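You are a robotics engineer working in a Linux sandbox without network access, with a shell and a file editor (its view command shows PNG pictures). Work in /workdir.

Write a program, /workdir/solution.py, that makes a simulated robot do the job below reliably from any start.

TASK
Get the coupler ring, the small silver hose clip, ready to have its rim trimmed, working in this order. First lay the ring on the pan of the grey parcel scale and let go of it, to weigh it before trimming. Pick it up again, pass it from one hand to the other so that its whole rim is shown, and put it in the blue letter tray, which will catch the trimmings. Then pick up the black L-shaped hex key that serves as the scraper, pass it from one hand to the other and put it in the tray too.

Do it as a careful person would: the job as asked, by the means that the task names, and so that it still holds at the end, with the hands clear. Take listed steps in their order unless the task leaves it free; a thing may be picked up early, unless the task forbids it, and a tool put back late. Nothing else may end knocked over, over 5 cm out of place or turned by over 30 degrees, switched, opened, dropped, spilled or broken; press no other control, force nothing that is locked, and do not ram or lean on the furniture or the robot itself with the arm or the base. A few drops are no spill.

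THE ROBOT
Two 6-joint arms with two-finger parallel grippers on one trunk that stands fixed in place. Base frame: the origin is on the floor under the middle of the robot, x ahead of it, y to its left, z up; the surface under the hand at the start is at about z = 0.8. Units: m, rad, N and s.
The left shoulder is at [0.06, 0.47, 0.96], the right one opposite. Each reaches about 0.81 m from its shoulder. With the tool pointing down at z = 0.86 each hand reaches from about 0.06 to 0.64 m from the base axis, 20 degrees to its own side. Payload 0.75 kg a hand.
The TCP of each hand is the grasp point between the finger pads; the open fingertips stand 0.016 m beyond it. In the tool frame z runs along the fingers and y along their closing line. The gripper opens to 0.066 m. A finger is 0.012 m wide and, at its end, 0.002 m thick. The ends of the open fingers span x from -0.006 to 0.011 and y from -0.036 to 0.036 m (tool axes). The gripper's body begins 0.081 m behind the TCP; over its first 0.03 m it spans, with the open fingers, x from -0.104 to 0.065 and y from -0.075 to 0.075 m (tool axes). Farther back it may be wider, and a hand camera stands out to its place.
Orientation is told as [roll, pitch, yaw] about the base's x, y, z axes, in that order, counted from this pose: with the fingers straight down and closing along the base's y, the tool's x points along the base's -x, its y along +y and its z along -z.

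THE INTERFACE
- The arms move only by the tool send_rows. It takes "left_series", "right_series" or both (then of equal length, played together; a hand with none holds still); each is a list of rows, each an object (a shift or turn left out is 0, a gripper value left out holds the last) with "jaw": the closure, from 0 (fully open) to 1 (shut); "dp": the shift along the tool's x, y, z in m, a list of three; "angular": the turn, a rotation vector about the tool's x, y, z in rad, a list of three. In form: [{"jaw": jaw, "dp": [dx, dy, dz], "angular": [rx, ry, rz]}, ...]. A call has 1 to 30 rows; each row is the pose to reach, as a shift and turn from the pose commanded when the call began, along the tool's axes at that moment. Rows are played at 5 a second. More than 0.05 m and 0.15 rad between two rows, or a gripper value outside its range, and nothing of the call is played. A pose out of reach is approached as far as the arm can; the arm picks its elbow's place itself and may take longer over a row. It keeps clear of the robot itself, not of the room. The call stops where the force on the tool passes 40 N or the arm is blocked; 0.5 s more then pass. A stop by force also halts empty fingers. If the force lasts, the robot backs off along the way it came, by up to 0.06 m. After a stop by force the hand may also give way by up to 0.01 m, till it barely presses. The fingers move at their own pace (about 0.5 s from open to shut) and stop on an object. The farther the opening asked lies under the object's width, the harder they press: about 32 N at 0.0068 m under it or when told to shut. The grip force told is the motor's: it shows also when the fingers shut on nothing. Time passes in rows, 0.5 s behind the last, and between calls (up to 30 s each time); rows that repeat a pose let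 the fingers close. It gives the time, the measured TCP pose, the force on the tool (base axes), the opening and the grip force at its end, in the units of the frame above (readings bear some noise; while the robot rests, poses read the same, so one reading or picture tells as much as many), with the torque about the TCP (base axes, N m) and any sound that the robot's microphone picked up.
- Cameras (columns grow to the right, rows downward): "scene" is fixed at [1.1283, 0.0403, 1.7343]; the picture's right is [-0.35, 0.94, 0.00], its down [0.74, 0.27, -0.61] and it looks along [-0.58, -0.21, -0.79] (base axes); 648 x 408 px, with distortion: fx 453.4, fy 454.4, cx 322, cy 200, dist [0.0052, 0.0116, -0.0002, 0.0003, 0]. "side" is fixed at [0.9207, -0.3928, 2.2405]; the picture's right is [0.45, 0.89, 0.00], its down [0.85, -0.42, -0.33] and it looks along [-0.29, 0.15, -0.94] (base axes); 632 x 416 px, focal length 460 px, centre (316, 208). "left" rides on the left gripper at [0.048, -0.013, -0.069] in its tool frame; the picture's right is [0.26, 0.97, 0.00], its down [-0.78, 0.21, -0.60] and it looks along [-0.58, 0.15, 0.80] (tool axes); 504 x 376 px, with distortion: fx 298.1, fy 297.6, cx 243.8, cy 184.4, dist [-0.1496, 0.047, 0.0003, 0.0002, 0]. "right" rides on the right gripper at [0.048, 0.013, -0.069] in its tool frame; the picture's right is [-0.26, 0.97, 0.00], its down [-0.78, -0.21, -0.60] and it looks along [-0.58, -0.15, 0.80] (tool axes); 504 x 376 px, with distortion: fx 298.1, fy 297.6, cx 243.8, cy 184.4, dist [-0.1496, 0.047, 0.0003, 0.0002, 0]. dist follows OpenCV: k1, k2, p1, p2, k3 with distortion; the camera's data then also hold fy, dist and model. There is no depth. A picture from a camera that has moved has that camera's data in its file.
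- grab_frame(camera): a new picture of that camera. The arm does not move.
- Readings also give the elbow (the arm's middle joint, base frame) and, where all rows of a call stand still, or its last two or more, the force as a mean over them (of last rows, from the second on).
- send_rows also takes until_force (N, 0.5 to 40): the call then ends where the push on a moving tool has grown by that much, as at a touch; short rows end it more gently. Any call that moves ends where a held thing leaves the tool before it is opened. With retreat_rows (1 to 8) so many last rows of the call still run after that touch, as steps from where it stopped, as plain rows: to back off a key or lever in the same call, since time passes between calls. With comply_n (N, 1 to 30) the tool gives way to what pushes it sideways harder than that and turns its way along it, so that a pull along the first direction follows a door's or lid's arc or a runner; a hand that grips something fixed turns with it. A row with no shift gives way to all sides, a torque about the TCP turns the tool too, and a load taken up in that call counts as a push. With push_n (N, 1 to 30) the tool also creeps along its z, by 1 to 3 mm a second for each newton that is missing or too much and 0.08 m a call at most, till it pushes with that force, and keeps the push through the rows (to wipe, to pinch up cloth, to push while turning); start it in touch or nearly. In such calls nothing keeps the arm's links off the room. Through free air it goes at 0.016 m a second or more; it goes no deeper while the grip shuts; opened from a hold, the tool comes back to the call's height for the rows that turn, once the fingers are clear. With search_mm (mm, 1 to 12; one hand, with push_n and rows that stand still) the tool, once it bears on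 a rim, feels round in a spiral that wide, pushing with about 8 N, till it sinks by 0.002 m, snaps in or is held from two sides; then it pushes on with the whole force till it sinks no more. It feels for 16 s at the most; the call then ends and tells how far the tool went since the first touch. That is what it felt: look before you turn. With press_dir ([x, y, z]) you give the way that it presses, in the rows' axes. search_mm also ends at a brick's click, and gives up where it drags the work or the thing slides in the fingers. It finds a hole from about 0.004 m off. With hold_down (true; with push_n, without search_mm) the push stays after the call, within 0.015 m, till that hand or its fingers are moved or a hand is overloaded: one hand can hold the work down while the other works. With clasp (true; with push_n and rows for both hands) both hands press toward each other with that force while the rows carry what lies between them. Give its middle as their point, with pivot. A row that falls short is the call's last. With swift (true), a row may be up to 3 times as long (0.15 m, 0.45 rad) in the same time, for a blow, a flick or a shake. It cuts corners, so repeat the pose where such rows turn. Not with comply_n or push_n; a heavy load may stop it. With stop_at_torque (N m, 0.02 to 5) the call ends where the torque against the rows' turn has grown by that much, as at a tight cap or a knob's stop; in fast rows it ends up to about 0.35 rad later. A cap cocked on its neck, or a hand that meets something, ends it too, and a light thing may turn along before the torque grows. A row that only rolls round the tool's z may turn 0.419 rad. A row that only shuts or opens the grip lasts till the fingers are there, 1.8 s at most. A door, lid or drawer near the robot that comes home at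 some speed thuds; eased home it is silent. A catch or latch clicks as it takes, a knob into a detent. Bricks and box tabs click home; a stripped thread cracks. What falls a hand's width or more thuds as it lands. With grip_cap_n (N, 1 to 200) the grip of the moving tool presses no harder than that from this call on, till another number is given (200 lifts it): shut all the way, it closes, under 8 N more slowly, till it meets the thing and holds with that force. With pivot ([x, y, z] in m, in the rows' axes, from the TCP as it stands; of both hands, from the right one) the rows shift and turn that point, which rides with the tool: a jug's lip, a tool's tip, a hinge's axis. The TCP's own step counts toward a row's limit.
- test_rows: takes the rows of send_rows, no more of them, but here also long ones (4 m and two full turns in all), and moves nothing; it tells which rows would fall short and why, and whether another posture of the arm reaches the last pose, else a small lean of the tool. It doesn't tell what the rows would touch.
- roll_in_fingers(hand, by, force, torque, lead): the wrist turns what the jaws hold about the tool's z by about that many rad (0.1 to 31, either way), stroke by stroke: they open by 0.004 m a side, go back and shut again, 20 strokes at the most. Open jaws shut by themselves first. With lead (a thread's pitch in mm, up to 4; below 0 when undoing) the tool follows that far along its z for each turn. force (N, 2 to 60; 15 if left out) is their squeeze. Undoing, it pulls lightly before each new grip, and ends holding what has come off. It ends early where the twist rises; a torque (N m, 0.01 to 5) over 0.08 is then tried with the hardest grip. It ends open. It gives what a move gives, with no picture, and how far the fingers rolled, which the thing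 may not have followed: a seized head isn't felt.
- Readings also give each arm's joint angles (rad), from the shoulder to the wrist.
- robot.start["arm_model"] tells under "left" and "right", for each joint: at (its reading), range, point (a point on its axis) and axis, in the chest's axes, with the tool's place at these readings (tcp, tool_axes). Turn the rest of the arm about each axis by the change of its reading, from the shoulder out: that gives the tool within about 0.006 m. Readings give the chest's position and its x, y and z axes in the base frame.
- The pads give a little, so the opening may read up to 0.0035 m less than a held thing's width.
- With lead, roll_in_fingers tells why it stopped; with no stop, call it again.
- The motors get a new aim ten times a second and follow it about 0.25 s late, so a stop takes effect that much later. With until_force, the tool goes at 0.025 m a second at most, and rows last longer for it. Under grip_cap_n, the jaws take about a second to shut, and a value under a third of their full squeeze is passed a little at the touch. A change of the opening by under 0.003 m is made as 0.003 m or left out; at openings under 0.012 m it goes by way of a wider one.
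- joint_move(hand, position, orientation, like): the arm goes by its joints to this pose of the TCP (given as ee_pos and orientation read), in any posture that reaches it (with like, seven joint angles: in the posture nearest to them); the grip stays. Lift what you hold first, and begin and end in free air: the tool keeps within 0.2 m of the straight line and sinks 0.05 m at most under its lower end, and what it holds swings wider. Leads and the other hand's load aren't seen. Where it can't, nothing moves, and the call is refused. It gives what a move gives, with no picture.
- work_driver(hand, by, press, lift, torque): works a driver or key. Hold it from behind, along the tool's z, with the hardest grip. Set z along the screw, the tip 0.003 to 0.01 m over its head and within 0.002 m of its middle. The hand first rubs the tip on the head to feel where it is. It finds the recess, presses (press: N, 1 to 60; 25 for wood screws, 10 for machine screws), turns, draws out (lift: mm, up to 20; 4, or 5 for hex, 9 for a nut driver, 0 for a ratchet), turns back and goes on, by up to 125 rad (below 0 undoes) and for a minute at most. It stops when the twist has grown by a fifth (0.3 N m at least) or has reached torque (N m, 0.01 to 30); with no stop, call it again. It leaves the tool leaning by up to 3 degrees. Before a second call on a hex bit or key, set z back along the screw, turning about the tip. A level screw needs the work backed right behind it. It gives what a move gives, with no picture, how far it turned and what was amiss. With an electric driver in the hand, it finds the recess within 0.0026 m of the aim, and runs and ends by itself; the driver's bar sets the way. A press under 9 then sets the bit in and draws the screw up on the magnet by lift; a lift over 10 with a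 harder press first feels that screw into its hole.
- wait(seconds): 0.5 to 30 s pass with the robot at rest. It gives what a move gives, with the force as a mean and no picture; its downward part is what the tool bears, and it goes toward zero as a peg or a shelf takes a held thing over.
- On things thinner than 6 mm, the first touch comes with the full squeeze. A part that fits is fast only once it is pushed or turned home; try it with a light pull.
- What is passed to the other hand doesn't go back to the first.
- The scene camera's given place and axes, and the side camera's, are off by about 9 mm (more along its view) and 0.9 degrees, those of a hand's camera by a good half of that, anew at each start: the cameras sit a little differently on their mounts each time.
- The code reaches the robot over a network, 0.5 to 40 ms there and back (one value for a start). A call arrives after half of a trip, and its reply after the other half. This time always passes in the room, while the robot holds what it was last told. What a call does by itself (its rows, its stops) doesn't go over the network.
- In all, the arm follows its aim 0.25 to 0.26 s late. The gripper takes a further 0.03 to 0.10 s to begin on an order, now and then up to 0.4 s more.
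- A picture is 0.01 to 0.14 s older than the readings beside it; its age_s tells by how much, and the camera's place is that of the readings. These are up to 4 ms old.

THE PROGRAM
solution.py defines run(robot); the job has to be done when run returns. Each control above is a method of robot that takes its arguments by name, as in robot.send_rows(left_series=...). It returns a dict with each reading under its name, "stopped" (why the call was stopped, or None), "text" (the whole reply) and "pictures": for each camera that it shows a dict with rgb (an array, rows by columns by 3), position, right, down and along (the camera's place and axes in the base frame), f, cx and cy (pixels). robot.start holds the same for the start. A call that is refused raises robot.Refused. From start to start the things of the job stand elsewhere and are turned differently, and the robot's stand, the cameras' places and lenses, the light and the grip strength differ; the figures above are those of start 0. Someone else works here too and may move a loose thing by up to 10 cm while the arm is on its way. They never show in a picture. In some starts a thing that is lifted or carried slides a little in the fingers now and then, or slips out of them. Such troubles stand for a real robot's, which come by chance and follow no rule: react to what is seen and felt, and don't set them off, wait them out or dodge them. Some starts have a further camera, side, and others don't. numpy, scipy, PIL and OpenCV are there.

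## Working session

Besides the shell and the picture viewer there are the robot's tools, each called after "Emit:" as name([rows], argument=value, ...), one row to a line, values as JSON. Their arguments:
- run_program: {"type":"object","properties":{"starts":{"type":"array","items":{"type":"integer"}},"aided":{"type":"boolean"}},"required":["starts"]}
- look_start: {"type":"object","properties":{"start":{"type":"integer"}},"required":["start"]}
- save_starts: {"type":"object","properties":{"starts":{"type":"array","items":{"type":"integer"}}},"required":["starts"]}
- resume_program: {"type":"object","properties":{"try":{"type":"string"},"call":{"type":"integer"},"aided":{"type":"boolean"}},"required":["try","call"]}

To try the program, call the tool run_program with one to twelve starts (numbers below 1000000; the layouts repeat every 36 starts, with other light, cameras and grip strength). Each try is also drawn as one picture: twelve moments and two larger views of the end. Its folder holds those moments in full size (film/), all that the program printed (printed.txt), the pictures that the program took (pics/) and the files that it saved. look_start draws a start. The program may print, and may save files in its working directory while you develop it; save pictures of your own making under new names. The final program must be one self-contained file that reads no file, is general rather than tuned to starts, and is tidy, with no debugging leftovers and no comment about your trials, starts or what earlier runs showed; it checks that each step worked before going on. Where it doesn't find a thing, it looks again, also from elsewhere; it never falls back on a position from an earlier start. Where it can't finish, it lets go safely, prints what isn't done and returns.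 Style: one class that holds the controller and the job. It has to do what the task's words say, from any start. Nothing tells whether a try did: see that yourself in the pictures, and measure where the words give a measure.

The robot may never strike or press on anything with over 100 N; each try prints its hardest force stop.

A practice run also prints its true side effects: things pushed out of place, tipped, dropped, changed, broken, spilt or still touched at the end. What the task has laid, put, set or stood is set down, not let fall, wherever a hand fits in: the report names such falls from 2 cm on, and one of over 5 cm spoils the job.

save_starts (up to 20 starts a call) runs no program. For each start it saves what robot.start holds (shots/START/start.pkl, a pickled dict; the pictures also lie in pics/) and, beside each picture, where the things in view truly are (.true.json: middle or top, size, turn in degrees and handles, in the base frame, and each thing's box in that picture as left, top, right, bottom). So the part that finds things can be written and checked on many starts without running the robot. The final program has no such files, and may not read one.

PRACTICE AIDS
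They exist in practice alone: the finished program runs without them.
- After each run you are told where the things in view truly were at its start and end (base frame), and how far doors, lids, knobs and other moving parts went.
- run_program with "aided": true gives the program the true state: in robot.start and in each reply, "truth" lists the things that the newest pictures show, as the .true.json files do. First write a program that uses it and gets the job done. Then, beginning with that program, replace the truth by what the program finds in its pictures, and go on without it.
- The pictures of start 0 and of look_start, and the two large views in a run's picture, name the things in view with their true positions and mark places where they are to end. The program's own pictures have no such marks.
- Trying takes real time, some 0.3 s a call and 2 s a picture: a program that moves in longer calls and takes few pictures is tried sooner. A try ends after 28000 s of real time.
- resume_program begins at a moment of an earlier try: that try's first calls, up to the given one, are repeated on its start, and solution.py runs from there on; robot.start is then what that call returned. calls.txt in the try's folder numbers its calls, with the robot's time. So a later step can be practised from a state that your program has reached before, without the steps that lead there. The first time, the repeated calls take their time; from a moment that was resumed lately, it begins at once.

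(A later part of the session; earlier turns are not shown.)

```bash
cd /workdir; cat src/c_finders.py; cat src/b_vision.py
```

```text
# ---------------------------------------------------------------- finding things

def search_step(view, plane):
    return np.clip(pixel_size(view, plane[:3, 3]) * 0.75, 0.0006, 0.0015)


def ring_candidates(view, plane, half, count):
    """Likely poses of a ring whose middle lies about on the plane, with their scores."""
    step = search_step(view, plane)
    x, y = np.meshgrid(*[span(RING_RADIUS + 10 * step, step)] * 2, indexing="ij")
    off = (np.hypot(x, y) - RING_RADIUS) / step
    band = np.exp(-off ** 2 / 6) - 0.3 * np.exp(-off ** 2 / 40)
    kernel = band * np.exp(2j * np.arctan2(x, y)) / band.clip(0).sum()
    flat, seen, points = flatten(view, view.light, plane, half, step)
    field = edge_field(flat, seen, SHARP_EDGE)
    score = correlate(field.real, kernel.real) + correlate(field.imag, kernel.imag)
    return [(pose_of(points[at], plane[:3, :3]), score[at]) for at in peaks(score, count, 0.025 / step)]


def tumbled_ring_candidates(view, plane, half, count):
    """Likely poses of a ring that leans on something or stands on its edge, where edges of all directions crowd."""
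    flat, seen, points = flatten(view, view.light, shifted(plane, 0.012 * UP), half, 0.001)
    field = edge_field(flat, seen, SHARP_EDGE)
    crowd = blurred(np.abs(field), 11) - np.hypot(blurred(field.real, 11), blurred(field.imag, 11))
    stands = []
    for tilt, yaws in ((0.45, full_turn(40)), (np.pi / 2, full_turn(15) / 2)):
        height = RING_RADIUS * np.sin(tilt) + RING_HEIGHT / 2 * np.cos(tilt)
        stands += [pose_of((height - 0.018) * UP, turn(z=yaw) @ turn(x=tilt)) for yaw in yaws]
    shifts = grid(span(0.02, 0.0015), span(0.02, 0.0015), span(0.008, 0.008))
    return [(best_shift(view, ring_outline, shifted(np.array(stands), points[at]), shifts, SHARP_EDGE), crowd[at])
            for at in peaks(crowd, count, 35)]


def all_round(view, fit):
    """How well the weaker parts of a ring's outline are borne out; rounded corners and parallel lines score low."""
    sector = np.int32((np.arctan2(fit.points[:, 1], fit.points[:, 0]) / np.pi + 1) * 4) % 8
    edge_on = abs(unit(to_local(fit.pose, view.pose[:3, 3]))[2]) < 0.4
    return 0.0 if edge_on else np.sort(np.bincount(sector, fit.match) / np.bincount(sector))[:5].mean()


def housing_turn(view, ring, trust=0.0):
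    """The ring's pose, turned so that x points to its screw housing and y to the screw's head.

    With trust, the given turn is kept unless another one fits the edges better by that much.
    """
    field = edge_field(view.light, view.free, SHARP_EDGE)
    band = cv2.convexHull(np.int32(project(view, to_base(ring, RING_RIMS))))
    outside = cv2.fillConvexPoly(np.ones_like(view.free), band, 0.0)
    field *= cv2.erode(outside, np.ones((3, 3)))
    turns, scores = [], []
    for angle, flip in product(np.radians(np.arange(-180, 180, 4)), (0, np.pi)):
        turns.append(twist(z=angle) @ twist(x=flip))
        hulls = [hull_edges(project(view, to_base(ring @ turns[-1], part))) for part in HOUSING]
        pixels, normals = map(np.vstack, zip(*hulls))
        match = edge_match(field, pixels, normals, span(1, 1), SHARP_EDGE)
        scores.append(match.max(1).mean() / (0.3 + sample(outside, pixels, 0).mean()) + trust * (abs(angle) < 0.3))
    return ring @ turns[np.argmax(scores)]


def hull_edges(pixels):
    """Points along the convex hull of pixels, and its normals there."""
    corners = cv2.convexHull(np.float32(pixels))[:, 0]
    sides = np.roll(corners, -1, 0) - corners
    ends = np.cumsum(np.linalg.norm(sides, axis=1))
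    along = np.arange(0, ends[-1], 1.0)
    side = np.searchsorted(ends, along)
    tangents = unit(sides)[side]
    return corners[side] + sides[side] - tangents * (ends[side] - along)[:, None], tangents[:, ::-1] * [1, -1]


def key_candidates(view, plane, half, count):
    """Likely poses of a key that lies about on the plane, on either of its sides, with their scores.

    A key is a black line that stops at its ends; parts of it may be lost against a dark ground.
    """
    step = max(search_step(view, plane), 0.001)
    flat, seen, points = flatten(view, view.rgb.max(2), plane, np.add(half, 0.09), step)
    flat = blurred(flat, 0.6)
    disc = cv2.getStructuringElement(cv2.MORPH_ELLIPSE, (int(0.006 / step) * 2 + 1,) * 2)
    around = cv2.morphologyEx(flat, cv2.MORPH_CLOSE, disc)
    ground = np.percentile(flat[seen > 0], 75) + 1 if seen.any() else 255
    line = np.clip(3.3 * (1 - flat / (around + 1)) - 0.5, 0, 1) * np.clip(5 * around / ground - 1.2, 0, 1) * seen
    bare = (1 - line) * np.clip(5 * flat / ground - 1.8, 0, 1) * seen
    maybe = np.maximum(cv2.dilate(line, np.ones((3, 3))), 0.3 * (1 - seen))
    order = np.argsort(-np.where(beyond(plane, half, points) < 0, line, -1), axis=None)
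    seeds = order[:np.clip((line > 0.3).sum(), 100, 12000)]
    middle = np.array([KEY_LONG / 2, 0, 0])
    evidence, gaps = line - bare, np.array([0.007, 0.012, 0.017])

    def mean_at(image, frame, xs, ys):
        offsets = np.int32(np.round((grid(xs, ys, [0.0]) - middle) @ frame.T / step))
        return image.take(seeds[:, None] + offsets[:, 0] * image.shape[1] + offsets[:, 1], mode="clip").mean(1)

    frames = [turn(z=yaw) @ turn(x=flip) for yaw, flip in product(full_turn(3), (0, np.pi))]
    along, scores = np.linspace(0.002, KEY_LONG - 0.004, 14), []
    for frame in frames:
        score = (0.72 * mean_at(evidence, frame, along, [0.0])
                 + 0.28 * mean_at(evidence, frame, [KEY_LONG], np.linspace(0.01, KEY_SHORT - 0.002, 5))
                 - mean_at(line, frame, along[:-2:2], [-0.009, 0.009]))
        for xs, ys in ((-gaps, [0.0]), (KEY_LONG + gaps, [0.0]), ([KEY_LONG], KEY_SHORT + gaps)):
            score = score * (1 - 0.8 * mean_at(maybe, frame, xs, ys))
        scores.append(score)
    best, which = np.full(flat.shape, -1.0), np.zeros(flat.shape, int)
    best.flat[seeds], which.flat[seeds] = np.max(scores, 0), np.argmax(scores, 0)
    return [(pose_of(points[at], plane[:3, :3] @ frames[which[at]]) @ pose_of(-middle), max(best[at], 0.0))
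            for at in peaks(best, count, 0.02 / step)]


def refit(view, thing, guesses, slack, tilts, image=None):
    """Fits a thing that lies within slack of one of the guessed poses, tilted about its axes by about tilts.

    The first guess is the likeliest, so another one has to fit the better the farther it is turned from that.
    With an image, the thing is sought and judged in that, and only measured in the picture itself.
    """
    along = unit(to_base(guesses[0], thing.middle) - view.pose[:3, 3])
    right = unit(np.cross(view.pose[:3, 1], along))
    shifts = grid(span(slack, 0.0015), span(slack, 0.0015), span(slack, 0.004)) @ [right, np.cross(along, right), along]
    turns = [turned_about_middle(thing, z=angle) for angle in thing.turns]
    spread, fits = [slack / 2] * 3 + list(tilts), []
    for choice, guess in enumerate(guesses):
        pose = best_shift(view, thing.outline, guess @ turns, shifts, thing.edges, image)
        pose = fit_outline(view, thing.outline, pose, spread, (6, 3, 2), thing.edges, expected=guess).pose
        fit = fit_outline(view, thing.outline, pose, spread, (), thing.edges, image)
        fit.choice, fit.doubt = choice, 0.04 * (choice > 0) + 0.05 * angle_between(guess, guesses[0])
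        fits.append(fit)
    return max(fits, key=lambda fit: fit.clearness - fit.doubt)


def box_candidates(view, image, box, plane, half, yaws):
    """Likely poses of a box that stands on the plane, by the edges of its silhouette."""
    step, size = 0.004, 161
    flat, seen, points = flatten(view, blurred(image, 0.7), plane, half, step)
    field = edge_field(flat, seen, box.edges)
    eye, scores = to_local(plane, view.pose[:3, 3]), []
    for yaw in yaws:
        on, outside = (part @ turn(z=yaw).T for part in box.outline(eye @ turn(z=yaw)))
        on, outside = ((eye + (part - eye) * eye[2] / (eye[2] - part[:, 2:]))[:, :2] for part in (on, outside))
        kernel = np.zeros((size, size), complex)
        np.add.at(kernel, tuple(np.clip(np.int32(np.round(on / step)) + size // 2, 0, size - 1).T),
                  (unit(outside - on) @ [1j, 1]) ** angle_factor(box.edges))
        scores.append(sum(correlate(part(field), blurred(part(kernel).copy(), 1.0)) for part in (np.real, np.imag)))
    scores = np.array(scores)
    best = np.where(beyond(plane, half - 0.22, points) < 0, scores.max(0), -9)
    return [pose_of(points[at], turn(z=yaws[scores[:, at[0], at[1]].argmax()])) for at in peaks(best, 10, 4)]


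def find_box(view, box, about, half, swing, tilt=0.016):
    """The best fit of a box on the table within half and swing of a pose, by a camera that may be off by tilt."""
    image, plane = box.image(view), pose_of([*about[:2, 3], TABLE_Z])
    spread, reaches = [0.03, 0.03, 0.016, tilt, tilt, 0.1], (12, 6, 3, 2) if tilt < 0.02 else (20, 10, 5, 3, 2)
    yaws = yaw_of(about[:3, 0]) + span(swing, 0.045)
    poses = box_candidates(view, image, box, plane, np.add(half, [0.22, 0.22]), yaws)
    return max((fit_outline(view, box.outline, pose, spread, reaches, box.edges, image) for pose in poses),
               key=lambda fit: fit.clearness)


def on_table(pose):
    return pose_of([*pose[:2, 3], TABLE_Z], turn(z=yaw_of(pose[:3, 0])))


def display_behind(view, scale):
    """The scale's pose, turned so that x points away from the end with the display and the keys."""
    detail = np.abs(gradient_of(blurred(view.light, 0.7)))
    end = grid(np.arange(-0.1, -0.07, 0.002), span(0.065, 0.002), [SCALE_SIZE[2]])
    return max((scale, scale @ twist(z=np.pi)),
               key=lambda pose: np.percentile(sample(detail, project(view, to_base(pose, end))), 75))


def not_blue(view):
    """An image in which blue things are dark, with their slots and patches of glare filled."""
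    red, green, blue = np.moveaxis(blurred(view.rgb, 0.6), 2, 0)
    share = np.clip((blue - (red + green) / 2) / (blue + 15), 0, 0.3)
    share = cv2.morphologyEx(share, cv2.MORPH_CLOSE, np.ones((5, 5)))
    return np.where(binary_erosion(binary_fill_holes(share > 0.15), iterations=2), 0, 300 * (0.3 - share))


def without_blue(view):
    """The picture's brightness, with blue things painted over in the shade of what is around them."""
    kept = cv2.erode(np.float32(not_blue(view) > 30), np.ones((5, 5)))
    return np.where(kept, view.light, blurred(view.light * kept, 12) / (blurred(kept, 12) + 1e-6))



# ---------------------------------------------------------------- pictures

def make_view(picture, mount=None):
    """A picture with its camera; mount corrects the camera's pose in its own frame."""
    axes = np.column_stack([picture["right"], picture["down"], picture["along"]])
    pose = pose_of(picture["position"], Rotation.from_matrix(axes).as_matrix())
    rgb = np.asarray(picture["rgb"], np.float32)
    return SimpleNamespace(
        rgb=rgb, light=(rgb.max(2) + rgb.mean(2)) / 2, free=np.ones(rgb.shape[:2], np.float32),
        pose=pose if mount is None else pose @ mount,
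        focal=np.array([picture["f"], picture.get("fy", picture["f"])]),
        centre=np.array([picture["cx"], picture["cy"]]), dist=picture.get("dist", (0, 0)))


def through_lens(view, x, y, z):
    """Columns and rows of points given in the camera's frame."""
    x, y = x / np.maximum(z, 1e-3), y / np.maximum(z, 1e-3)
    r2 = np.minimum(x * x + y * y, 2.0)
    bend = 1 + r2 * (float(view.dist[0]) + r2 * float(view.dist[1]))
    (fx, fy), (cx, cy) = view.focal.tolist(), view.centre.tolist()
    return x * bend * fx + cx, y * bend * fy + cy


def project(view, points):
    return np.stack(through_lens(view, *np.moveaxis(to_local(view.pose, points), -1, 0)), -1)


def pixel_size(view, point):
    return np.linalg.norm(point - view.pose[:3, 3]) / view.focal[0]


def sample(image, pixels, order=1):
    return map_coordinates(image, [pixels[..., 1], pixels[..., 0]], order=order)


def blurred(image, sigma):
    return cv2.GaussianBlur(image, (0, 0), sigma)


def gradient_of(image):
    return cv2.Sobel(image, -1, 1, 0, scale=0.125) + 1j * cv2.Sobel(image, -1, 0, 1, scale=0.125)


def angle_factor(kind):
    return 1 if kind == DARK_INSIDE else 2


def edge_field(image, free, kind):
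    """Edge normals as a complex image whose length tends to 1 where they stand out of the grain.

    For edges that may be darker on either side, it has the doubled angle and answers to thin lines too.
    """
    smooth = blurred(image, 0.7)
    field = gradient_of(smooth)
    if kind == SHARP_EDGE:
        field *= np.clip(1 - np.abs(gradient_of(blurred(image, 4))) / (np.abs(field) + 1e-6), 0, 1)
    if kind != DARK_INSIDE:
        xx, xy, yy = (cv2.Sobel(smooth, -1, 2 - k, k, scale=0.25) for k in range(3))
        field = field ** 2 + 1.5 * (xx - yy + 2j * xy) * (xx + yy)
    size = np.abs(field) ** (1 / angle_factor(kind))
    grain = 2 * np.median(size[free > 0]) + 0.6 if free.any() else 1.0
    contrast = np.hypot(cv2.dilate(size, np.ones((3, 3))), grain)
    return field / contrast ** angle_factor(kind) * cv2.erode(free, np.ones((5, 5)))


def thin_lines(view, place):
    """The picture without its broad dark shapes: only what is about as thin as a key at that place stays dark."""
    disc = cv2.getStructuringElement(cv2.MORPH_ELLIPSE, (int(KEY_THICK / pixel_size(view, place)) * 2 + 5,) * 2)
    depth = cv2.morphologyEx(blurred(view.light, 0.6), cv2.MORPH_BLACKHAT, disc) / (np.percentile(view.light, 75) + 1)
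    return -50 * np.maximum(depth - 0.12, 0)


def flatten(view, image, plane, half, step):
    """The image as it lies on the xy plane of a pose (rows along x), and where it is seen."""
    xs, ys = span(half[0], step), span(half[1], step)
    points = to_base(plane, grid(xs, ys, [0.0])).reshape(len(xs), len(ys), 3)
    pixels = project(view, points).astype(np.float32)
    flat = cv2.remap(image, pixels, None, cv2.INTER_LINEAR, borderMode=cv2.BORDER_REPLICATE)
    return flat, cv2.remap(view.free, pixels, None, cv2.INTER_NEAREST), points


def correlate(image, kernel):
    return cv2.filter2D(np.float32(image), -1, np.float32(kernel), borderType=cv2.BORDER_CONSTANT)


def peaks(score, count, gap):
    """Indices of the highest places of a score image, at least gap pixels apart."""
    score, found = score.copy(), []
    for _ in range(count):
        row, column = np.unravel_index(score.argmax(), score.shape)
        found.append((row, column))
        cv2.circle(score, (int(column), int(row)), int(gap), -9.0, -1)
    return found


# ---------------------------------------------------------------- outlines
# An outline is a set of points on a thing's edges and, for each, a second point just outside it
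# in the picture. It is given in the thing's own frame, for an eye at a place in that frame.

RING_RIMS = np.array([[(RING_RADIUS + RING_WALL) * np.cos(angle), (RING_RADIUS + RING_WALL) * np.sin(angle), z]
                      for z in (-RING_BAND / 2, RING_BAND / 2) for angle in full_turn(20)])
HOUSING = (grid([0.0207, 0.0277], [-0.008, 0.008], [-0.0047, 0.0047]),
           grid([0.0215, 0.0275], [0.009, 0.0145], [-0.003, 0.003]))


def seen_from(eye, points, tangents, outward):
    across = unit(np.cross(tangents, points - eye))
    return points, points + 1e-4 * across * np.sign((across * outward).sum(1))[:, None]


def finger_corners(side, opening):
    """One finger's outline in the tool frame: inner root, the tip's two ends, outer root."""
    y = side * opening / 2
    inner, outer = np.array([PAD_X[0], y, TIP_Z]), np.array([PAD_X[1], y + side * 0.002, TIP_Z])
    return [inner + 0.03 * np.array([-0.348, side * 0.093, -1]), inner, np.array([PAD_X[1], y, TIP_Z]),
            outer, outer + 0.022 * np.array([0.203, side * 0.429, -1])]


def finger_outline(eye, opening):
    parts = []
    for side in (-1, 1):
        root, inner, tip, outer, back = finger_corners(side, opening)
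        for start, end, outward in ((root, inner, (-1, -side, 0)), (inner, tip, (0, -side, 1)),
                                    (outer, back, (0, side, 1))):
            points = start + np.linspace(0.12, 0.88, 10)[:, None] * (end - start)
            parts.append(seen_from(eye, points, end - start, np.array(outward)))
    return tuple(np.vstack(part) for part in zip(*parts))


def ring_outline(eye):
    """The ring lies about its middle, with its axis along z."""
    angles = np.linspace(0, 2 * np.pi, 48, endpoint=False)
    outward = np.column_stack([np.cos(angles), np.sin(angles), 0 * angles])
    rise = np.sign(eye[2]) * RING_BAND / 2 * UP
    facing = outward @ eye > RING_RADIUS
    lower = outward * (RING_RADIUS + np.where(facing, 0.5, -0.5)[:, None] * RING_WALL) - rise
    at_rim = lower + (eye - lower) * (2 * rise[2] / (eye[2] + rise[2]))
    shown = facing | (np.hypot(at_rim[:, 0], at_rim[:, 1]) < RING_RADIUS - 0.0015)
    shown &= np.linalg.norm(np.cross(unit(lower - eye), unit(outward * RING_RADIUS + rise - eye)), axis=1) > 0.012
    points = np.vstack([outward * RING_RADIUS + rise, lower[shown]])
    outward = np.vstack([outward, outward[shown]])
    return seen_from(eye, points, np.cross(UP, outward), outward)


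def key_axis(step=0.003):
    """The key's middle line: from its straight end along x, then round the bend along y."""
    long = np.arange(0, KEY_LONG - KEY_BEND, step)
    arc = np.linspace(0, np.pi / 2, 5)
    short = np.linspace(KEY_BEND + step, KEY_SHORT, 9)
    x = np.r_[long, KEY_LONG - KEY_BEND * (1 - np.sin(arc)), KEY_LONG + 0 * short]
    return np.column_stack([x, np.r_[0 * long, KEY_BEND * (1 - np.cos(arc)), short], 0 * x])


def key_outline(eye):
    """The tip of the short leg has many points, as the key's distance and roll show mainly there."""
    axis = key_axis()
    tangents = unit(np.gradient(axis, axis=0))
    across = unit(np.cross(tangents, axis - eye))
    outward = [-across[1:-1], across[1:-1]]
    points = [axis[1:-1] + 0.54 * KEY_THICK * side for side in outward]
    for end, way, count in ((0, -1, 5), (-1, 1, 22)):
        onward = unit(np.cross(across[end], axis[end] - eye))
        onward *= np.sign(onward @ tangents[end]) * way
        bulge = unit(onward - tangents[end] * (onward @ tangents[end]))
        points.append(axis[end] + 0.48 * KEY_THICK * bulge + np.linspace(-0.0008, 0.0008, count)[:, None] * across[end])
        outward.append(np.tile(onward, (count, 1)))
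    points = np.vstack(points)
    return points, points + 1e-4 * np.vstack(outward)


def box_outline(eye, size, heights):
    """The silhouette of a box on z = 0 with sides of these heights, without its corners."""
    parts = []
    for (axis, way), height in zip(product((0, 1), (-1, 1)), heights):
        outward, along = np.eye(3)[axis] * way, np.eye(3)[1 - axis]
        points = outward * size[axis] / 2 + np.linspace(-1, 1, 20)[:, None] * along * (size[1 - axis] / 2 - 0.02)
        facing = outward @ eye > size[axis] / 2
        parts.append(seen_from(eye, points + (0 if facing else height) * UP, along, outward))
    return tuple(np.vstack(part) for part in zip(*parts))


def scale_outline(eye):
    return box_outline(eye, SCALE_SIZE, [SCALE_SIZE[2]] * 4)


def tray_outline(eye):
    return box_outline(eye, TRAY_SIZE, [TRAY_FLOOR] + [TRAY_SIZE[2]] * 3)


def outline_pixels(view, pose, outline):
    points, outside = outline(to_local(pose, view.pose[:3, 3]))
    pixels = project(view, to_base(pose, points))
    return points, pixels, unit(project(view, to_base(pose, outside)) - pixels)


def edge_match(field, pixels, normals, steps, kind):
    """How well an edge field agrees with an outline's outward normals, at these steps along each of them."""
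    across = pixels[:, None] + steps[:, None] * normals[:, None]
    return (sample(field, across) * np.conj((normals @ [1, 1j])[:, None] ** angle_factor(kind))).real


def best_shift(view, outline, poses, shifts, kind, image=None):
    """One of the poses, shifted to where its outline lies best on the picture's edges; small shifts win ties."""
    field = edge_field(view.light if image is None else image, view.free, kind)
    middle = to_base(poses[0], outline_pixels(view, poses[0], outline)[0].mean(0))
    field = blurred(np.dstack([field.real, field.imag]), max(0.7, 0.0007 / pixel_size(view, middle)))
    size, scores = (shifts ** 2).sum(1), []
    parts = np.array_split(np.float32(shifts @ view.pose[:3, :3]), len(shifts) // 1000 + 1)
    for pose in poses:
        points, _, normals = outline_pixels(view, pose, outline)
        points = np.float32(to_local(view.pose, to_base(pose, points)))
        normals = (normals @ [1, 1j]) ** angle_factor(kind)
        weights = np.float32(np.column_stack([normals.real, normals.imag])).ravel() / len(normals)
        matches = [cv2.remap(field, *through_lens(view, *(part.T[:, :, None] + points.T[:, None])), cv2.INTER_LINEAR)
                   .reshape(len(part), -1) @ weights for part in parts]
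        scores.append(np.concatenate(matches) * (1 - 0.2 * size / size.max()))
    which, where = np.unravel_index(np.argmax(scores), np.shape(scores))
    return shifted(poses[which], shifts[where])


def fit_outline(view, outline, pose, spread, reaches, kind, image=None, expected=None):
    """Fits a pose to the edges near its outline; spread tells how far it may be from the expected one.

    The result has the pose, the share of the outline that is in view and how well that share is borne out.
    """
    field = edge_field(view.light if image is None else image, view.free, kind)
    expected = pose if expected is None else expected
    stiffness = 1 / np.asarray(spread) ** 2
    for reach in reaches:
        points, pixels, normals = outline_pixels(view, pose, outline)
        steps = span(reach + 2, 0.5)
        match = gaussian_filter1d(edge_match(field, pixels, normals, steps, kind), 2.0, axis=1)
        best = np.clip((match * np.exp(-0.3 * (steps / reach) ** 2)).argmax(1), 1, len(steps) - 2)
        before, at, after = (match[np.arange(len(best)), best + k] for k in (-1, 0, 1))
        between = np.clip((after - before) / np.maximum(4 * at - 2 * before - 2 * after, 1e-6), -2, 2)
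        targets = pixels + (steps[best] + 0.5 * between)[:, None] * normals
        strength = np.clip(at, 0, 1) ** 2
        for _ in range(4):
            pixels = project(view, to_base(pose, points))
            misses = ((targets - pixels) * normals).sum(1)
            nudges = list(np.eye(3)) + [np.cross(axis, points) for axis in np.eye(3)]
            slopes = np.array([((project(view, to_base(pose, points + 1e-4 * nudge)) - pixels) * normals).sum(1) * 1e4
                               for nudge in nudges])
            weights = strength / (1 + (2.5 * misses / reach) ** 2) ** 2 / max(1.0, reach / 2) ** 2
            back = np.linalg.inv(pose) @ expected
            pull = stiffness * np.r_[back[:3, 3], rotation_vector(back[:3, :3])]
            step = np.linalg.solve(slopes * weights @ slopes.T + np.diag(stiffness), slopes @ (weights * misses) + pull)
            pose = pose @ pose_of(step[:3], turn(*step[3:]))
    points, pixels, normals = outline_pixels(view, pose, outline)
    shown = sample(cv2.erode(view.free, np.ones((5, 5))), pixels, 0) > 0
    match = edge_match(field, pixels, normals, span(1, 1), kind).max(1) * shown
    support = match.sum() / max(shown.sum(), 1)
    return SimpleNamespace(pose=pose, shown=shown.mean(), support=support, clearness=support * shown.mean() ** 0.5,
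                           points=points, match=match)


def mask_fingers(view, tool, opening):
    """Marks the hand's own fingers as not seen."""
    for side in (-1, 1):
        root, inner, tip, outer, back = finger_corners(side, opening)
        steps = np.linspace(0, 1, 12)[:, None]
        border = np.vstack([inner + (root - inner) * 2.2 * steps[::-1], tip, outer + (back - outer) * 3 * steps])
        pixels = project(view, to_base(tool, border))
        height, width = view.free.shape
        polygon = np.int32(np.clip(np.vstack([pixels, [width / 2 + side * width, 2 * height]]), -4000, 4000))
        cv2.fillPoly(view.free, [polygon], 0.0)
        cv2.polylines(view.free, [polygon], True, 0.0, 5)


def camera_mount(picture, tool, opening):
    """The correction of a hand camera's pose that puts the fingers where the picture shows them."""
    view = make_view(picture)
    frame = pose_of(view.pose[:3, 3], tool[:3, :3])
    origin = to_local(tool, frame[:3, 3])

    def outline(eye):
        return tuple(part - origin for part in finger_outline(eye + origin, opening))

    shifts = grid(span(0.015, 0.001), span(0.015, 0.001), span(0.034, 0.002)) @ view.pose[:3, :3].T
    silhouettes = np.clip(view.light / np.percentile(view.light, 75), 0.35, 0.65) * 100
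    guess = best_shift(view, outline, [frame], shifts, DARK_INSIDE, silhouettes)
    spread = [0.012] * 3 + [0.006] * 3
    guess = fit_outline(view, outline, guess, spread, (8, 5, 5, 3), DARK_INSIDE, silhouettes, frame).pose
    fit = fit_outline(view, outline, guess, spread, (3, 2, 2), DARK_INSIDE, expected=frame)
    fit.mount = np.linalg.inv(view.pose) @ frame @ np.linalg.inv(fit.pose) @ view.pose
    return fit
```

```bash
cd /workdir; cat src/a_geometry.py | sed -n 1,80p; cat src/d_grips.py | sed -n 1,60p; cat dev/z_debug.py; cat dev/lib.py; cat dev/t_tray.py
```

```text
"""Weighs the hose clip, then passes it and the hex key from hand to hand into the letter tray.

Poses are 4x4 matrices in the base frame; units are m, rad, N and s. The fixed camera gives rough
places, and each hand's own camera guides its fingers over the last centimetres.
"""
from itertools import product
from types import SimpleNamespace

import cv2
import numpy as np
from scipy.ndimage import binary_erosion, binary_fill_holes, gaussian_filter1d, map_coordinates
from scipy.spatial import cKDTree
from scipy.spatial.transform import Rotation

HANDS = ("left", "right")
OTHER = {"left": "right", "right": "left"}
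SIDE = {"left": 1, "right": -1}
UP = np.array([0.0, 0.0, 1.0])

# The arms.
SHOULDER = {"left": np.array([0.06, 0.47, 0.96]), "right": np.array([0.06, -0.47, 0.96])}
UPPER_ARM, FOREARM, WRIST_TO_TCP = 0.3059, 0.3, 0.1997
EASY_STRETCH, MAX_STRETCH, REACH = 0.585, 0.6025, 0.76
FINGERS_DOWN = np.diag([-1.0, 1.0, -1.0])
FULL_OPENING = 0.066
TIP_Z = 0.0166
PAD_X = (-0.00115, 0.00865)
PAD_MIDDLE = 0.0035
PLATE_EDGE, PLATE_Z = 0.178, 0.828
# How far an aim has to lead each joint to move it up (first row) and down against its friction.
JOINT_LAG = np.array([[0.004, 0.033, 0.012, 0.007, 0.005, 0.004], [-0.003, 0.0, -0.005, -0.006, -0.008, -0.004]])
LAG_SPREAD = np.array([0.005, 0.025, 0.01, 0.008, 0.008, 0.01])
JOINT_TOPS = np.array([np.inf, np.inf, -0.1, 3.03, 2.19, 3.03])

# The things.
TABLE_Z = 0.8
RING_RADIUS, RING_WALL, RING_BAND, RING_HEIGHT = 0.0203, 0.0009, 0.009, 0.012
KEY_LONG, KEY_SHORT, KEY_BEND, KEY_THICK = 0.0925, 0.0335, 0.007, 0.005
SCALE_SIZE = np.array([0.22, 0.17, 0.018])
TRAY_SIZE = np.array([0.343, 0.251, 0.065])
TRAY_FLOOR = 0.004
PAN_MIDDLE, PAN_HALF = np.array([0.018, 0.0, 0.0]), np.array([0.07, 0.073])
TARE_BUTTON = np.array([-0.086, -0.055, 0.018])
TRAY_INNER_HALF = np.array([0.165, 0.12])
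KEY_GIVER_AT, KEY_RECEIVER_AT = 0.017, 0.052
KEY_ROLL = np.pi / 6

# Kinds of outline in a picture; sharp edges leave out soft shadows.
DARK_INSIDE, ANY_EDGE, SHARP_EDGE = range(3)

# The job.
MEETING_POINT = np.array([0.42, 0.0, 0.97])
FAR_AWAY = np.array([9.0, 0.0, TABLE_Z])
CARRY_X, CARRY_Z, LOW_Z = 0.37, 0.925, 0.91
DOWN_STEP = 0.004
TOO_COSTLY = 30
ATTEMPTS = 12
SEARCHES = 4
# Level parts of the directions from which a spot is looked at.
SLANTS = np.array([[0.0, 0.0], [-0.42, -0.42], [-0.42, 0.42]])


# ---------------------------------------------------------------- geometry

def unit(vector):
    vector = np.asarray(vector, float)
    return vector / (np.linalg.norm(vector, axis=-1, keepdims=True) + 1e-12)


def turn(x=0.0, y=0.0, z=0.0):
    return Rotation.from_rotvec([x, y, z]).as_matrix()


def rotation_vector(rotation):
    return Rotation.from_matrix(rotation).as_rotvec()


def pose_of(position=(0, 0, 0), rotation=np.eye(3)):
    """One pose, or many from many positions or rotations."""
    pose = np.zeros(np.broadcast_shapes(np.shape(position)[:-1], np.shape(rotation)[:-2]) + (4, 4))

# ---------------------------------------------------------------- things and grips

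def loose_thing(**traits):
    """The ring or the key: how it looks, how it is held, and what has become of it so far.

    A sight of it is sure, faint or nothing by its quality; a closer fit has to be borne out by the picture.
    """
    return SimpleNamespace(pose=pose_of(FAR_AWAY), receiver=None, laid=False, roll=0.0, searches=0,
                           doubted=[], sought_by=[], missed=[], meetings=[], **traits)


def standing_box(**traits):
    """The scale or the tray, with its pose as the scene camera and as each hand has measured it."""
    return SimpleNamespace(pose=pose_of(FAR_AWAY), in_scene=None, surveys={}, **traits)


def describe_things():
    """The ring, the key, the scale and the tray; they count as far away till they have been seen."""
    ring = loose_thing(
        name="ring", outline=ring_outline, edges=SHARP_EDGE, finders=(ring_candidates, tumbled_ring_candidates),
        sure=0.39, faint=0.18, borne_out=0.38, tilts=(0.07, 0.07, 0.1), turns=[0.0], pitches=[0.0],
        middle=np.zeros(3), pivot=np.zeros(3), height=RING_HEIGHT, widths=(0.036, 0.053), opening=FULL_OPENING,
        body=np.vstack([RING_RIMS[::2], [[0, 0, 0], [0.028, 0.014, 0], [0.028, -0.008, 0]]]))
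    key = loose_thing(
        name="key", outline=key_outline, edges=DARK_INSIDE, finders=(key_candidates,),
        sure=0.42, faint=0.11, borne_out=0.43, tilts=(0.06, 0.02, 0.1), turns=span(0.1, 0.05), pitches=[0, -0.09, 0.09],
        middle=np.array([0.055, 0.008, 0]), pivot=np.array([KEY_GIVER_AT, 0, 0]), height=KEY_THICK,
        widths=(0.001, 0.009), opening=0.024,
        body=np.vstack([key_axis(0.008)[first::2] + (first - 0.5) * KEY_THICK * UP for first in (0, 1)]))
    scale = standing_box(name="scale", outline=scale_outline, edges=ANY_EDGE, image=without_blue, size=SCALE_SIZE,
                         middle=pose_of(PAN_MIDDLE), inner=PAN_HALF, floor=SCALE_SIZE[2])
    tray = standing_box(name="tray", outline=tray_outline, edges=DARK_INSIDE, image=not_blue, size=TRAY_SIZE,
                        middle=np.eye(4), inner=TRAY_INNER_HALF, floor=TRAY_FLOOR)
    return ring, key, scale, tray


def middle_of(thing):
    return to_base(thing.pose, thing.middle)


def turned_about_middle(thing, **angles):
    return pose_of(thing.middle, turn(**angles)) @ pose_of(-thing.middle)


def standing_grip(point, height, rotation):
    """The tool pose with its pads about a point at this height over a surface, and its tips on that surface."""
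    slope = np.abs(rotation[2])
    depth = max((height - (PAD_X[1] - PAD_X[0]) / 2 * slope[0]) / slope[2], 0.0)
    return pose_of(point - rotation @ [PAD_MIDDLE, 0, TIP_Z - depth], rotation)


def housing_angle(ring, closing):
    return np.degrees(np.arccos(np.clip(np.abs(closing @ ring[:3, 0]), 0, 1)))


def ring_grips(ring):
    """Grips across the ring with their costs; the best leave the housing just clear, so a second hand fits too."""
    grips, costs = [], []
    for heading, tilt in product(full_turn(8), np.radians(np.arange(-25, 55, 5))):


# ======== dev only ========
import pickle, time, os
np.set_printoptions(precision=4, suppress=True, linewidth=200)
LOG = []; VIEWS = []
import builtins
def print(*a):
    builtins.print(*a, file=open('dbg.txt', 'a'))
    if str(a[0]).startswith(('Trouble', 'Not done')): builtins.print(SPY.n, *a)
class Spy:
    def __init__(s, r): s.r = r; s.start = r.start; s.Refused = r.Refused; s.n = 0; s.truth = r.start.get('truth'); s.clock = 0
    def __getattr__(s, name):
        def f(**kw):
            r = getattr(s.r, name)(**kw); s.n += 1
            s.truth = r.get('truth', s.truth); s.clock = r.get('clock', s.clock)
            t = r['text']
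            if r.get('stopped') or (name != 'grab_frame' and not t.startswith('clock')) or 'heard' in t:
                print('   !! call', s.n, name, r.get('stopped'), '|', t[:t.find('clock:')][:250].replace('\n', ' '), [l for l in t.split('\n') if 'heard' in l])
            LOG.append((s.n, name, kw, {k: v for k, v in r.items() if k not in ('pictures', 'text')}))
            return r
        return f
def _draw(v, pose, ol, text):
    im = np.ascontiguousarray(np.uint8(v.rgb[..., ::-1])); im[v.free == 0] = im[v.free == 0] // 2 + np.uint8([30, 0, 30])
    for p in outline_pixels(v, pose, ol)[1]:
        if np.abs(p).max() < 3000: cv2.circle(im, tuple(np.int32(np.round(p))), 1, (0, 255, 0), -1)
    cv2.line(im, *[tuple(np.int32(np.clip(q, -3000, 3000))) for q in project(v, to_base(pose, [[0, 0, 0], [.012, 0, 0]]))], (0, 0, 255), 1)
    cv2.putText(im, text, (4, 368), 0, .55, (0, 255, 255), 2); cv2.imwrite('ov_%03d.jpg' % SPY.n, im)
def _rec(kind, view, what, fit, **kw):
    VIEWS.append(dict(cam=dict(focal=view.focal, centre=view.centre, dist=view.dist), n=SPY.n, kind=kind, what=what.name, pose=view.pose, rgb=np.uint8(view.rgb), free=view.free > 0, fit=fit.pose, support=fit.support, tool=dict(JOB.tool), truth=SPY.truth, **kw))
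_refit, _find_box = refit, find_box
def refit(view, thing, guesses, slack, tilts, image=None):
    import sys
    fit = _refit(view, thing, guesses, slack, tilts, image); expected = guesses[0]
    d = (to_base(fit.pose, thing.pivot) - to_base(expected, thing.pivot)) * 1e3
    P = housing_turn(view, fit.pose, .02) if thing.name == 'ring' else fit.pose
    print('  [%d] %s %s sup %.2f shown %.2f moved %s rot %s hturn %.0f' % (SPY.n, sys._getframe(1).f_code.co_name, thing.name, fit.support, fit.shown, d.round(1), np.degrees(rotation_vector(expected[:3, :3].T @ fit.pose[:3, :3])).round(0), np.degrees(yaw_of(expected[:3, :3].T @ P[:3, 0]))))
    _draw(view, P, thing.outline, '%d %.2f' % (SPY.n, fit.support)); _rec('refit', view, thing, fit, expected=expected, guesses=guesses, slack=slack, tilts=tilts)
    return fit
def find_box(view, box, *a):
    fit = _find_box(view, box, *a)
    print('  [%d] box %s sup %.2f shown %.2f at %s tilt %.1f' % (SPY.n, box.name, fit.support, fit.shown, fit.pose[:3, 3].round(3), np.degrees(np.arccos(fit.pose[2, 2]))))
    _draw(view, fit.pose, box.outline, '%d %.2f' % (SPY.n, fit.support)); _rec('box', view, box, fit, args=a)
    return fit
def _wrap(name, after=None):
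    f = getattr(RingAndKeyJob, name)
    def g(self, *a, **k):
        if not after: print('[%d] t%.0f %s %s' % (SPY.n, SPY.clock, name, ' '.join(getattr(x, 'name', x) for x in a if isinstance(x, str) or hasattr(x, 'name'))))
        r = f(self, *a, **k)
        if after: after(self, r, *a)
        return r
    setattr(RingAndKeyJob, name, g)
for _n in ('pick_up', 'hand_over', 'put', 'set_aside', 'find', 'survey', 'recover', 'tip_over'): _wrap(_n)
def _sight(self, fit, view, thing, spot):
    print('  [%d] sight %s q %.2f sup %.2f shown %.2f at %s off %s' % (SPY.n, thing.name, fit.quality, fit.support, fit.shown, to_base(fit.pose, thing.middle).round(3), ((to_base(fit.pose, thing.middle) - spot) * 1e3).round(0)))
    _draw(view, fit.pose, thing.outline, '%d q%.2f' % (SPY.n, fit.quality)); _rec('sight', view, thing, fit, spot=spot)
_wrap('sight', _sight)
def _touch(self, r, hand, goal, *a):
    print('  [%d] touched, off goal mm %s tilt %.0f' % (SPY.n, ((self.tool[hand] - goal)[:3, 3] * 1e3).round(1), np.degrees(np.arccos(min(1, -goal[2, 2])))))
_wrap('touch_down', _touch)
_wrap('grasp', lambda self, r, hand, thing, ih: print('  [%d] grasp w %.4f in hand %s' % (SPY.n, self.opening[hand], (ih[:3, 3] * 1e3).round(1))))
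_wrap('survey', lambda self, r, hand, box: print('    box now', box.pose[:2, 3].round(3)))
def _pp(self, plan, hand, thing, *a):
    if self.held[hand] is thing: print('  place cost %.1f tilt %.0f at %s' % (plan.cost, np.degrees(plan.tilt), plan.pose[:3, 3].round(3)))
_wrap('plan_place', _pp)
_mv = RingAndKeyJob.move
def _move(self, hand, goal, tol):
    n = SPY.n; _mv(self, hand, goal, tol); e = distance(self.tool[hand], pulled_in(hand, goal))
    if e > tol: print('    (move took %d calls, left %.1f mm of %.1f)' % (SPY.n - n, e * 1e3, tol * 1e3))
RingAndKeyJob.move = _move
def run(robot):
    global SPY, JOB
    SPY = Spy(robot); JOB = RingAndKeyJob(SPY); t = time.process_time()
    try: JOB.run()
    finally:
        print('calls', SPY.n, 'cpu', round(time.process_time() - t), 'lag', {h: (JOB.lag[h] * 1e3).round(0).tolist() for h in HANDS})
        pickle.dump(LOG, open('log.pkl', 'wb')); pickle.dump(VIEWS, open('views.pkl', 'wb'))
import sys, pickle, json, glob, time, os
os.chdir('/workdir'); sys.path.insert(0,'/workdir/dev')
from mont import mont
exec(''.join(open(f).read() for f in sorted(glob.glob('/workdir/src/[a-y]_*.py'))))
np.set_printoptions(precision=4,suppress=True,linewidth=170)
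def start(i): return pickle.load(open(f'/workdir/shots/{i}/start.pkl','rb'))
def truths(i):
    T={}
    for f in glob.glob(f'/workdir/shots/{i}/pics/*.true.json'):
        for t in json.load(open(f))['things']: T[t['name']]=t
    return T
def tool_of(r,h): return pose_of(r[h+'_ee_pos'],Rotation.from_euler('xyz',r[h+'_orientation']).as_matrix()@FINGERS_DOWN)
def bgr(v): return np.ascontiguousarray(np.uint8(v.rgb[...,::-1]))
def draw(v,items,z=2,mask=True):
    im=bgr(v)
    if mask: im[v.free==0]=im[v.free==0]//2+np.uint8([40,0,40])
    im=cv2.resize(im,None,fx=z,fy=z,interpolation=cv2.INTER_CUBIC)
    for pose,ol,col in items:
        _,px,n=outline_pixels(v,pose,ol)
        for p in px:
            if np.abs(p).max()<3000: cv2.circle(im,tuple(np.int32(np.round((p+.5)*z-.5))),1,col,-1)
    return im
def views(run): return pickle.load(open(f'/workdir/runs/{run}/views.pkl','rb'))
def view_of(d,run=None):
    rgb=np.float32(d['rgb']); hand=rgb.shape[1]==504
    i=int(run.split('start')[1]) if run else 0
    c=d.get('cam') or (lambda p:dict(focal=np.array([p['f'],p.get('fy',p['f'])]),centre=np.array([p['cx'],p['cy']]),dist=p.get('dist',(0,0))))(start(i%36)['pictures']['left' if hand else 'scene'])
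    return SimpleNamespace(rgb=rgb,light=(rgb.max(2)+rgb.mean(2))/2,free=np.float32(d['free']),pose=d['pose'],**c)
def crop(im,v,pt,z,r=110):
    c=np.int32(project(v,pt)*z); im=cv2.copyMakeBorder(im,r*z,r*z,r*z,r*z,0); c=np.clip(c,0,[504*z,376*z])
    return im[c[1]:c[1]+2*r*z,c[0]:c[0]+2*r*z]
exec(open('/workdir/dev/lib.py').read())
import re
def tr(t,name):
    t=t['things'] if isinstance(t,dict) else t
    return next((x for x in t if x['name']==name),None)
rows=[]
for run in sorted(sum((glob.glob(f'runs/{p}_start*') for p in sys.argv[1:]),[])):
    run=run[5:]; D=open(f'runs/{run}/dbg.txt').read().split('\n'); V=views(run)
    L=pickle.load(open(f'runs/{run}/log.pkl','rb'))
    trays=[(n,tr(r['truth'],'rack letter tray')) for n,_,_,r in L if r.get('truth') and tr(r['truth'],'rack letter tray')]
    sv={}; out=run+' '
    for k,l in enumerate(D):
        m=re.match(r'\[(\d+)\] t\d+ survey (\w+) tray',l)
        if m and m[2] not in sv:
            nxt=next(x for x in D[k:] if 'box now' in x); sv[m[2]]=np.array(list(map(float,re.findall(r'-?\d+\.\d*',nxt))))
        m=re.match(r'\[(\d+)\] t\d+ put (\w+) (\w+) tray',l)
        if m:
            n=int(m[1]); what=m[3]; seg=[]
            for x in D[k+1:]:
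                if x.startswith(('Done','Trouble')): break
                seg.append(x)
            if not any('sight' in x for x in seg): continue
            s=next(v for v in V if v['n']>n and v['kind']=='sight'); b=next((v for v in V if v['n']==s['n'] and v['kind']=='box' and v['what']=='tray'),None)
            t=tr(s['truth'],'rack letter tray'); o=tr(s['truth'],'hose clip' if what=='ring' else 'hex key')
            t0=[x for q,x in trays if q<=n][-1]; drag=np.array(t['top'][:2])-t0['top'][:2]
            cost=[re.search(r'cost ([\d.]+)',x)[1] for x in seg if 'place cost' in x][-1]
            out+=f'| {what} cost {float(cost):4.1f} drag {1e3*np.linalg.norm(drag):3.0f} '
            if what=='ring' and o and b:
                p=np.array(o['centre'][:2])-.0035*np.array([np.cos(np.radians(o['yaw']-90)),np.sin(np.radians(o['yaw']-90))])
                true=p-t['top'][:2]; A=s['spot'][:2]-sv[m[2]]-(p-t0['top'][:2])
                R=turn(z=np.radians(t['yaw']+90)); loc=to_local(b['fit'],s['fit'][:3,3]); B=(R@loc)[:2]-true
                out+=f'A {(A*1e3).round(0)} B {(B*1e3).round(0)} s{b["support"]:.2f} '; rows.append((np.linalg.norm(A),np.linalg.norm(B)))
    print(out,'total %.0f'%(1e3*np.linalg.norm(np.array(trays[-1][1]['top'])-trays[0][1]['top'])))
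print(np.percentile(np.array(rows)*1e3,[50,75,90,100],axis=0).T)
```

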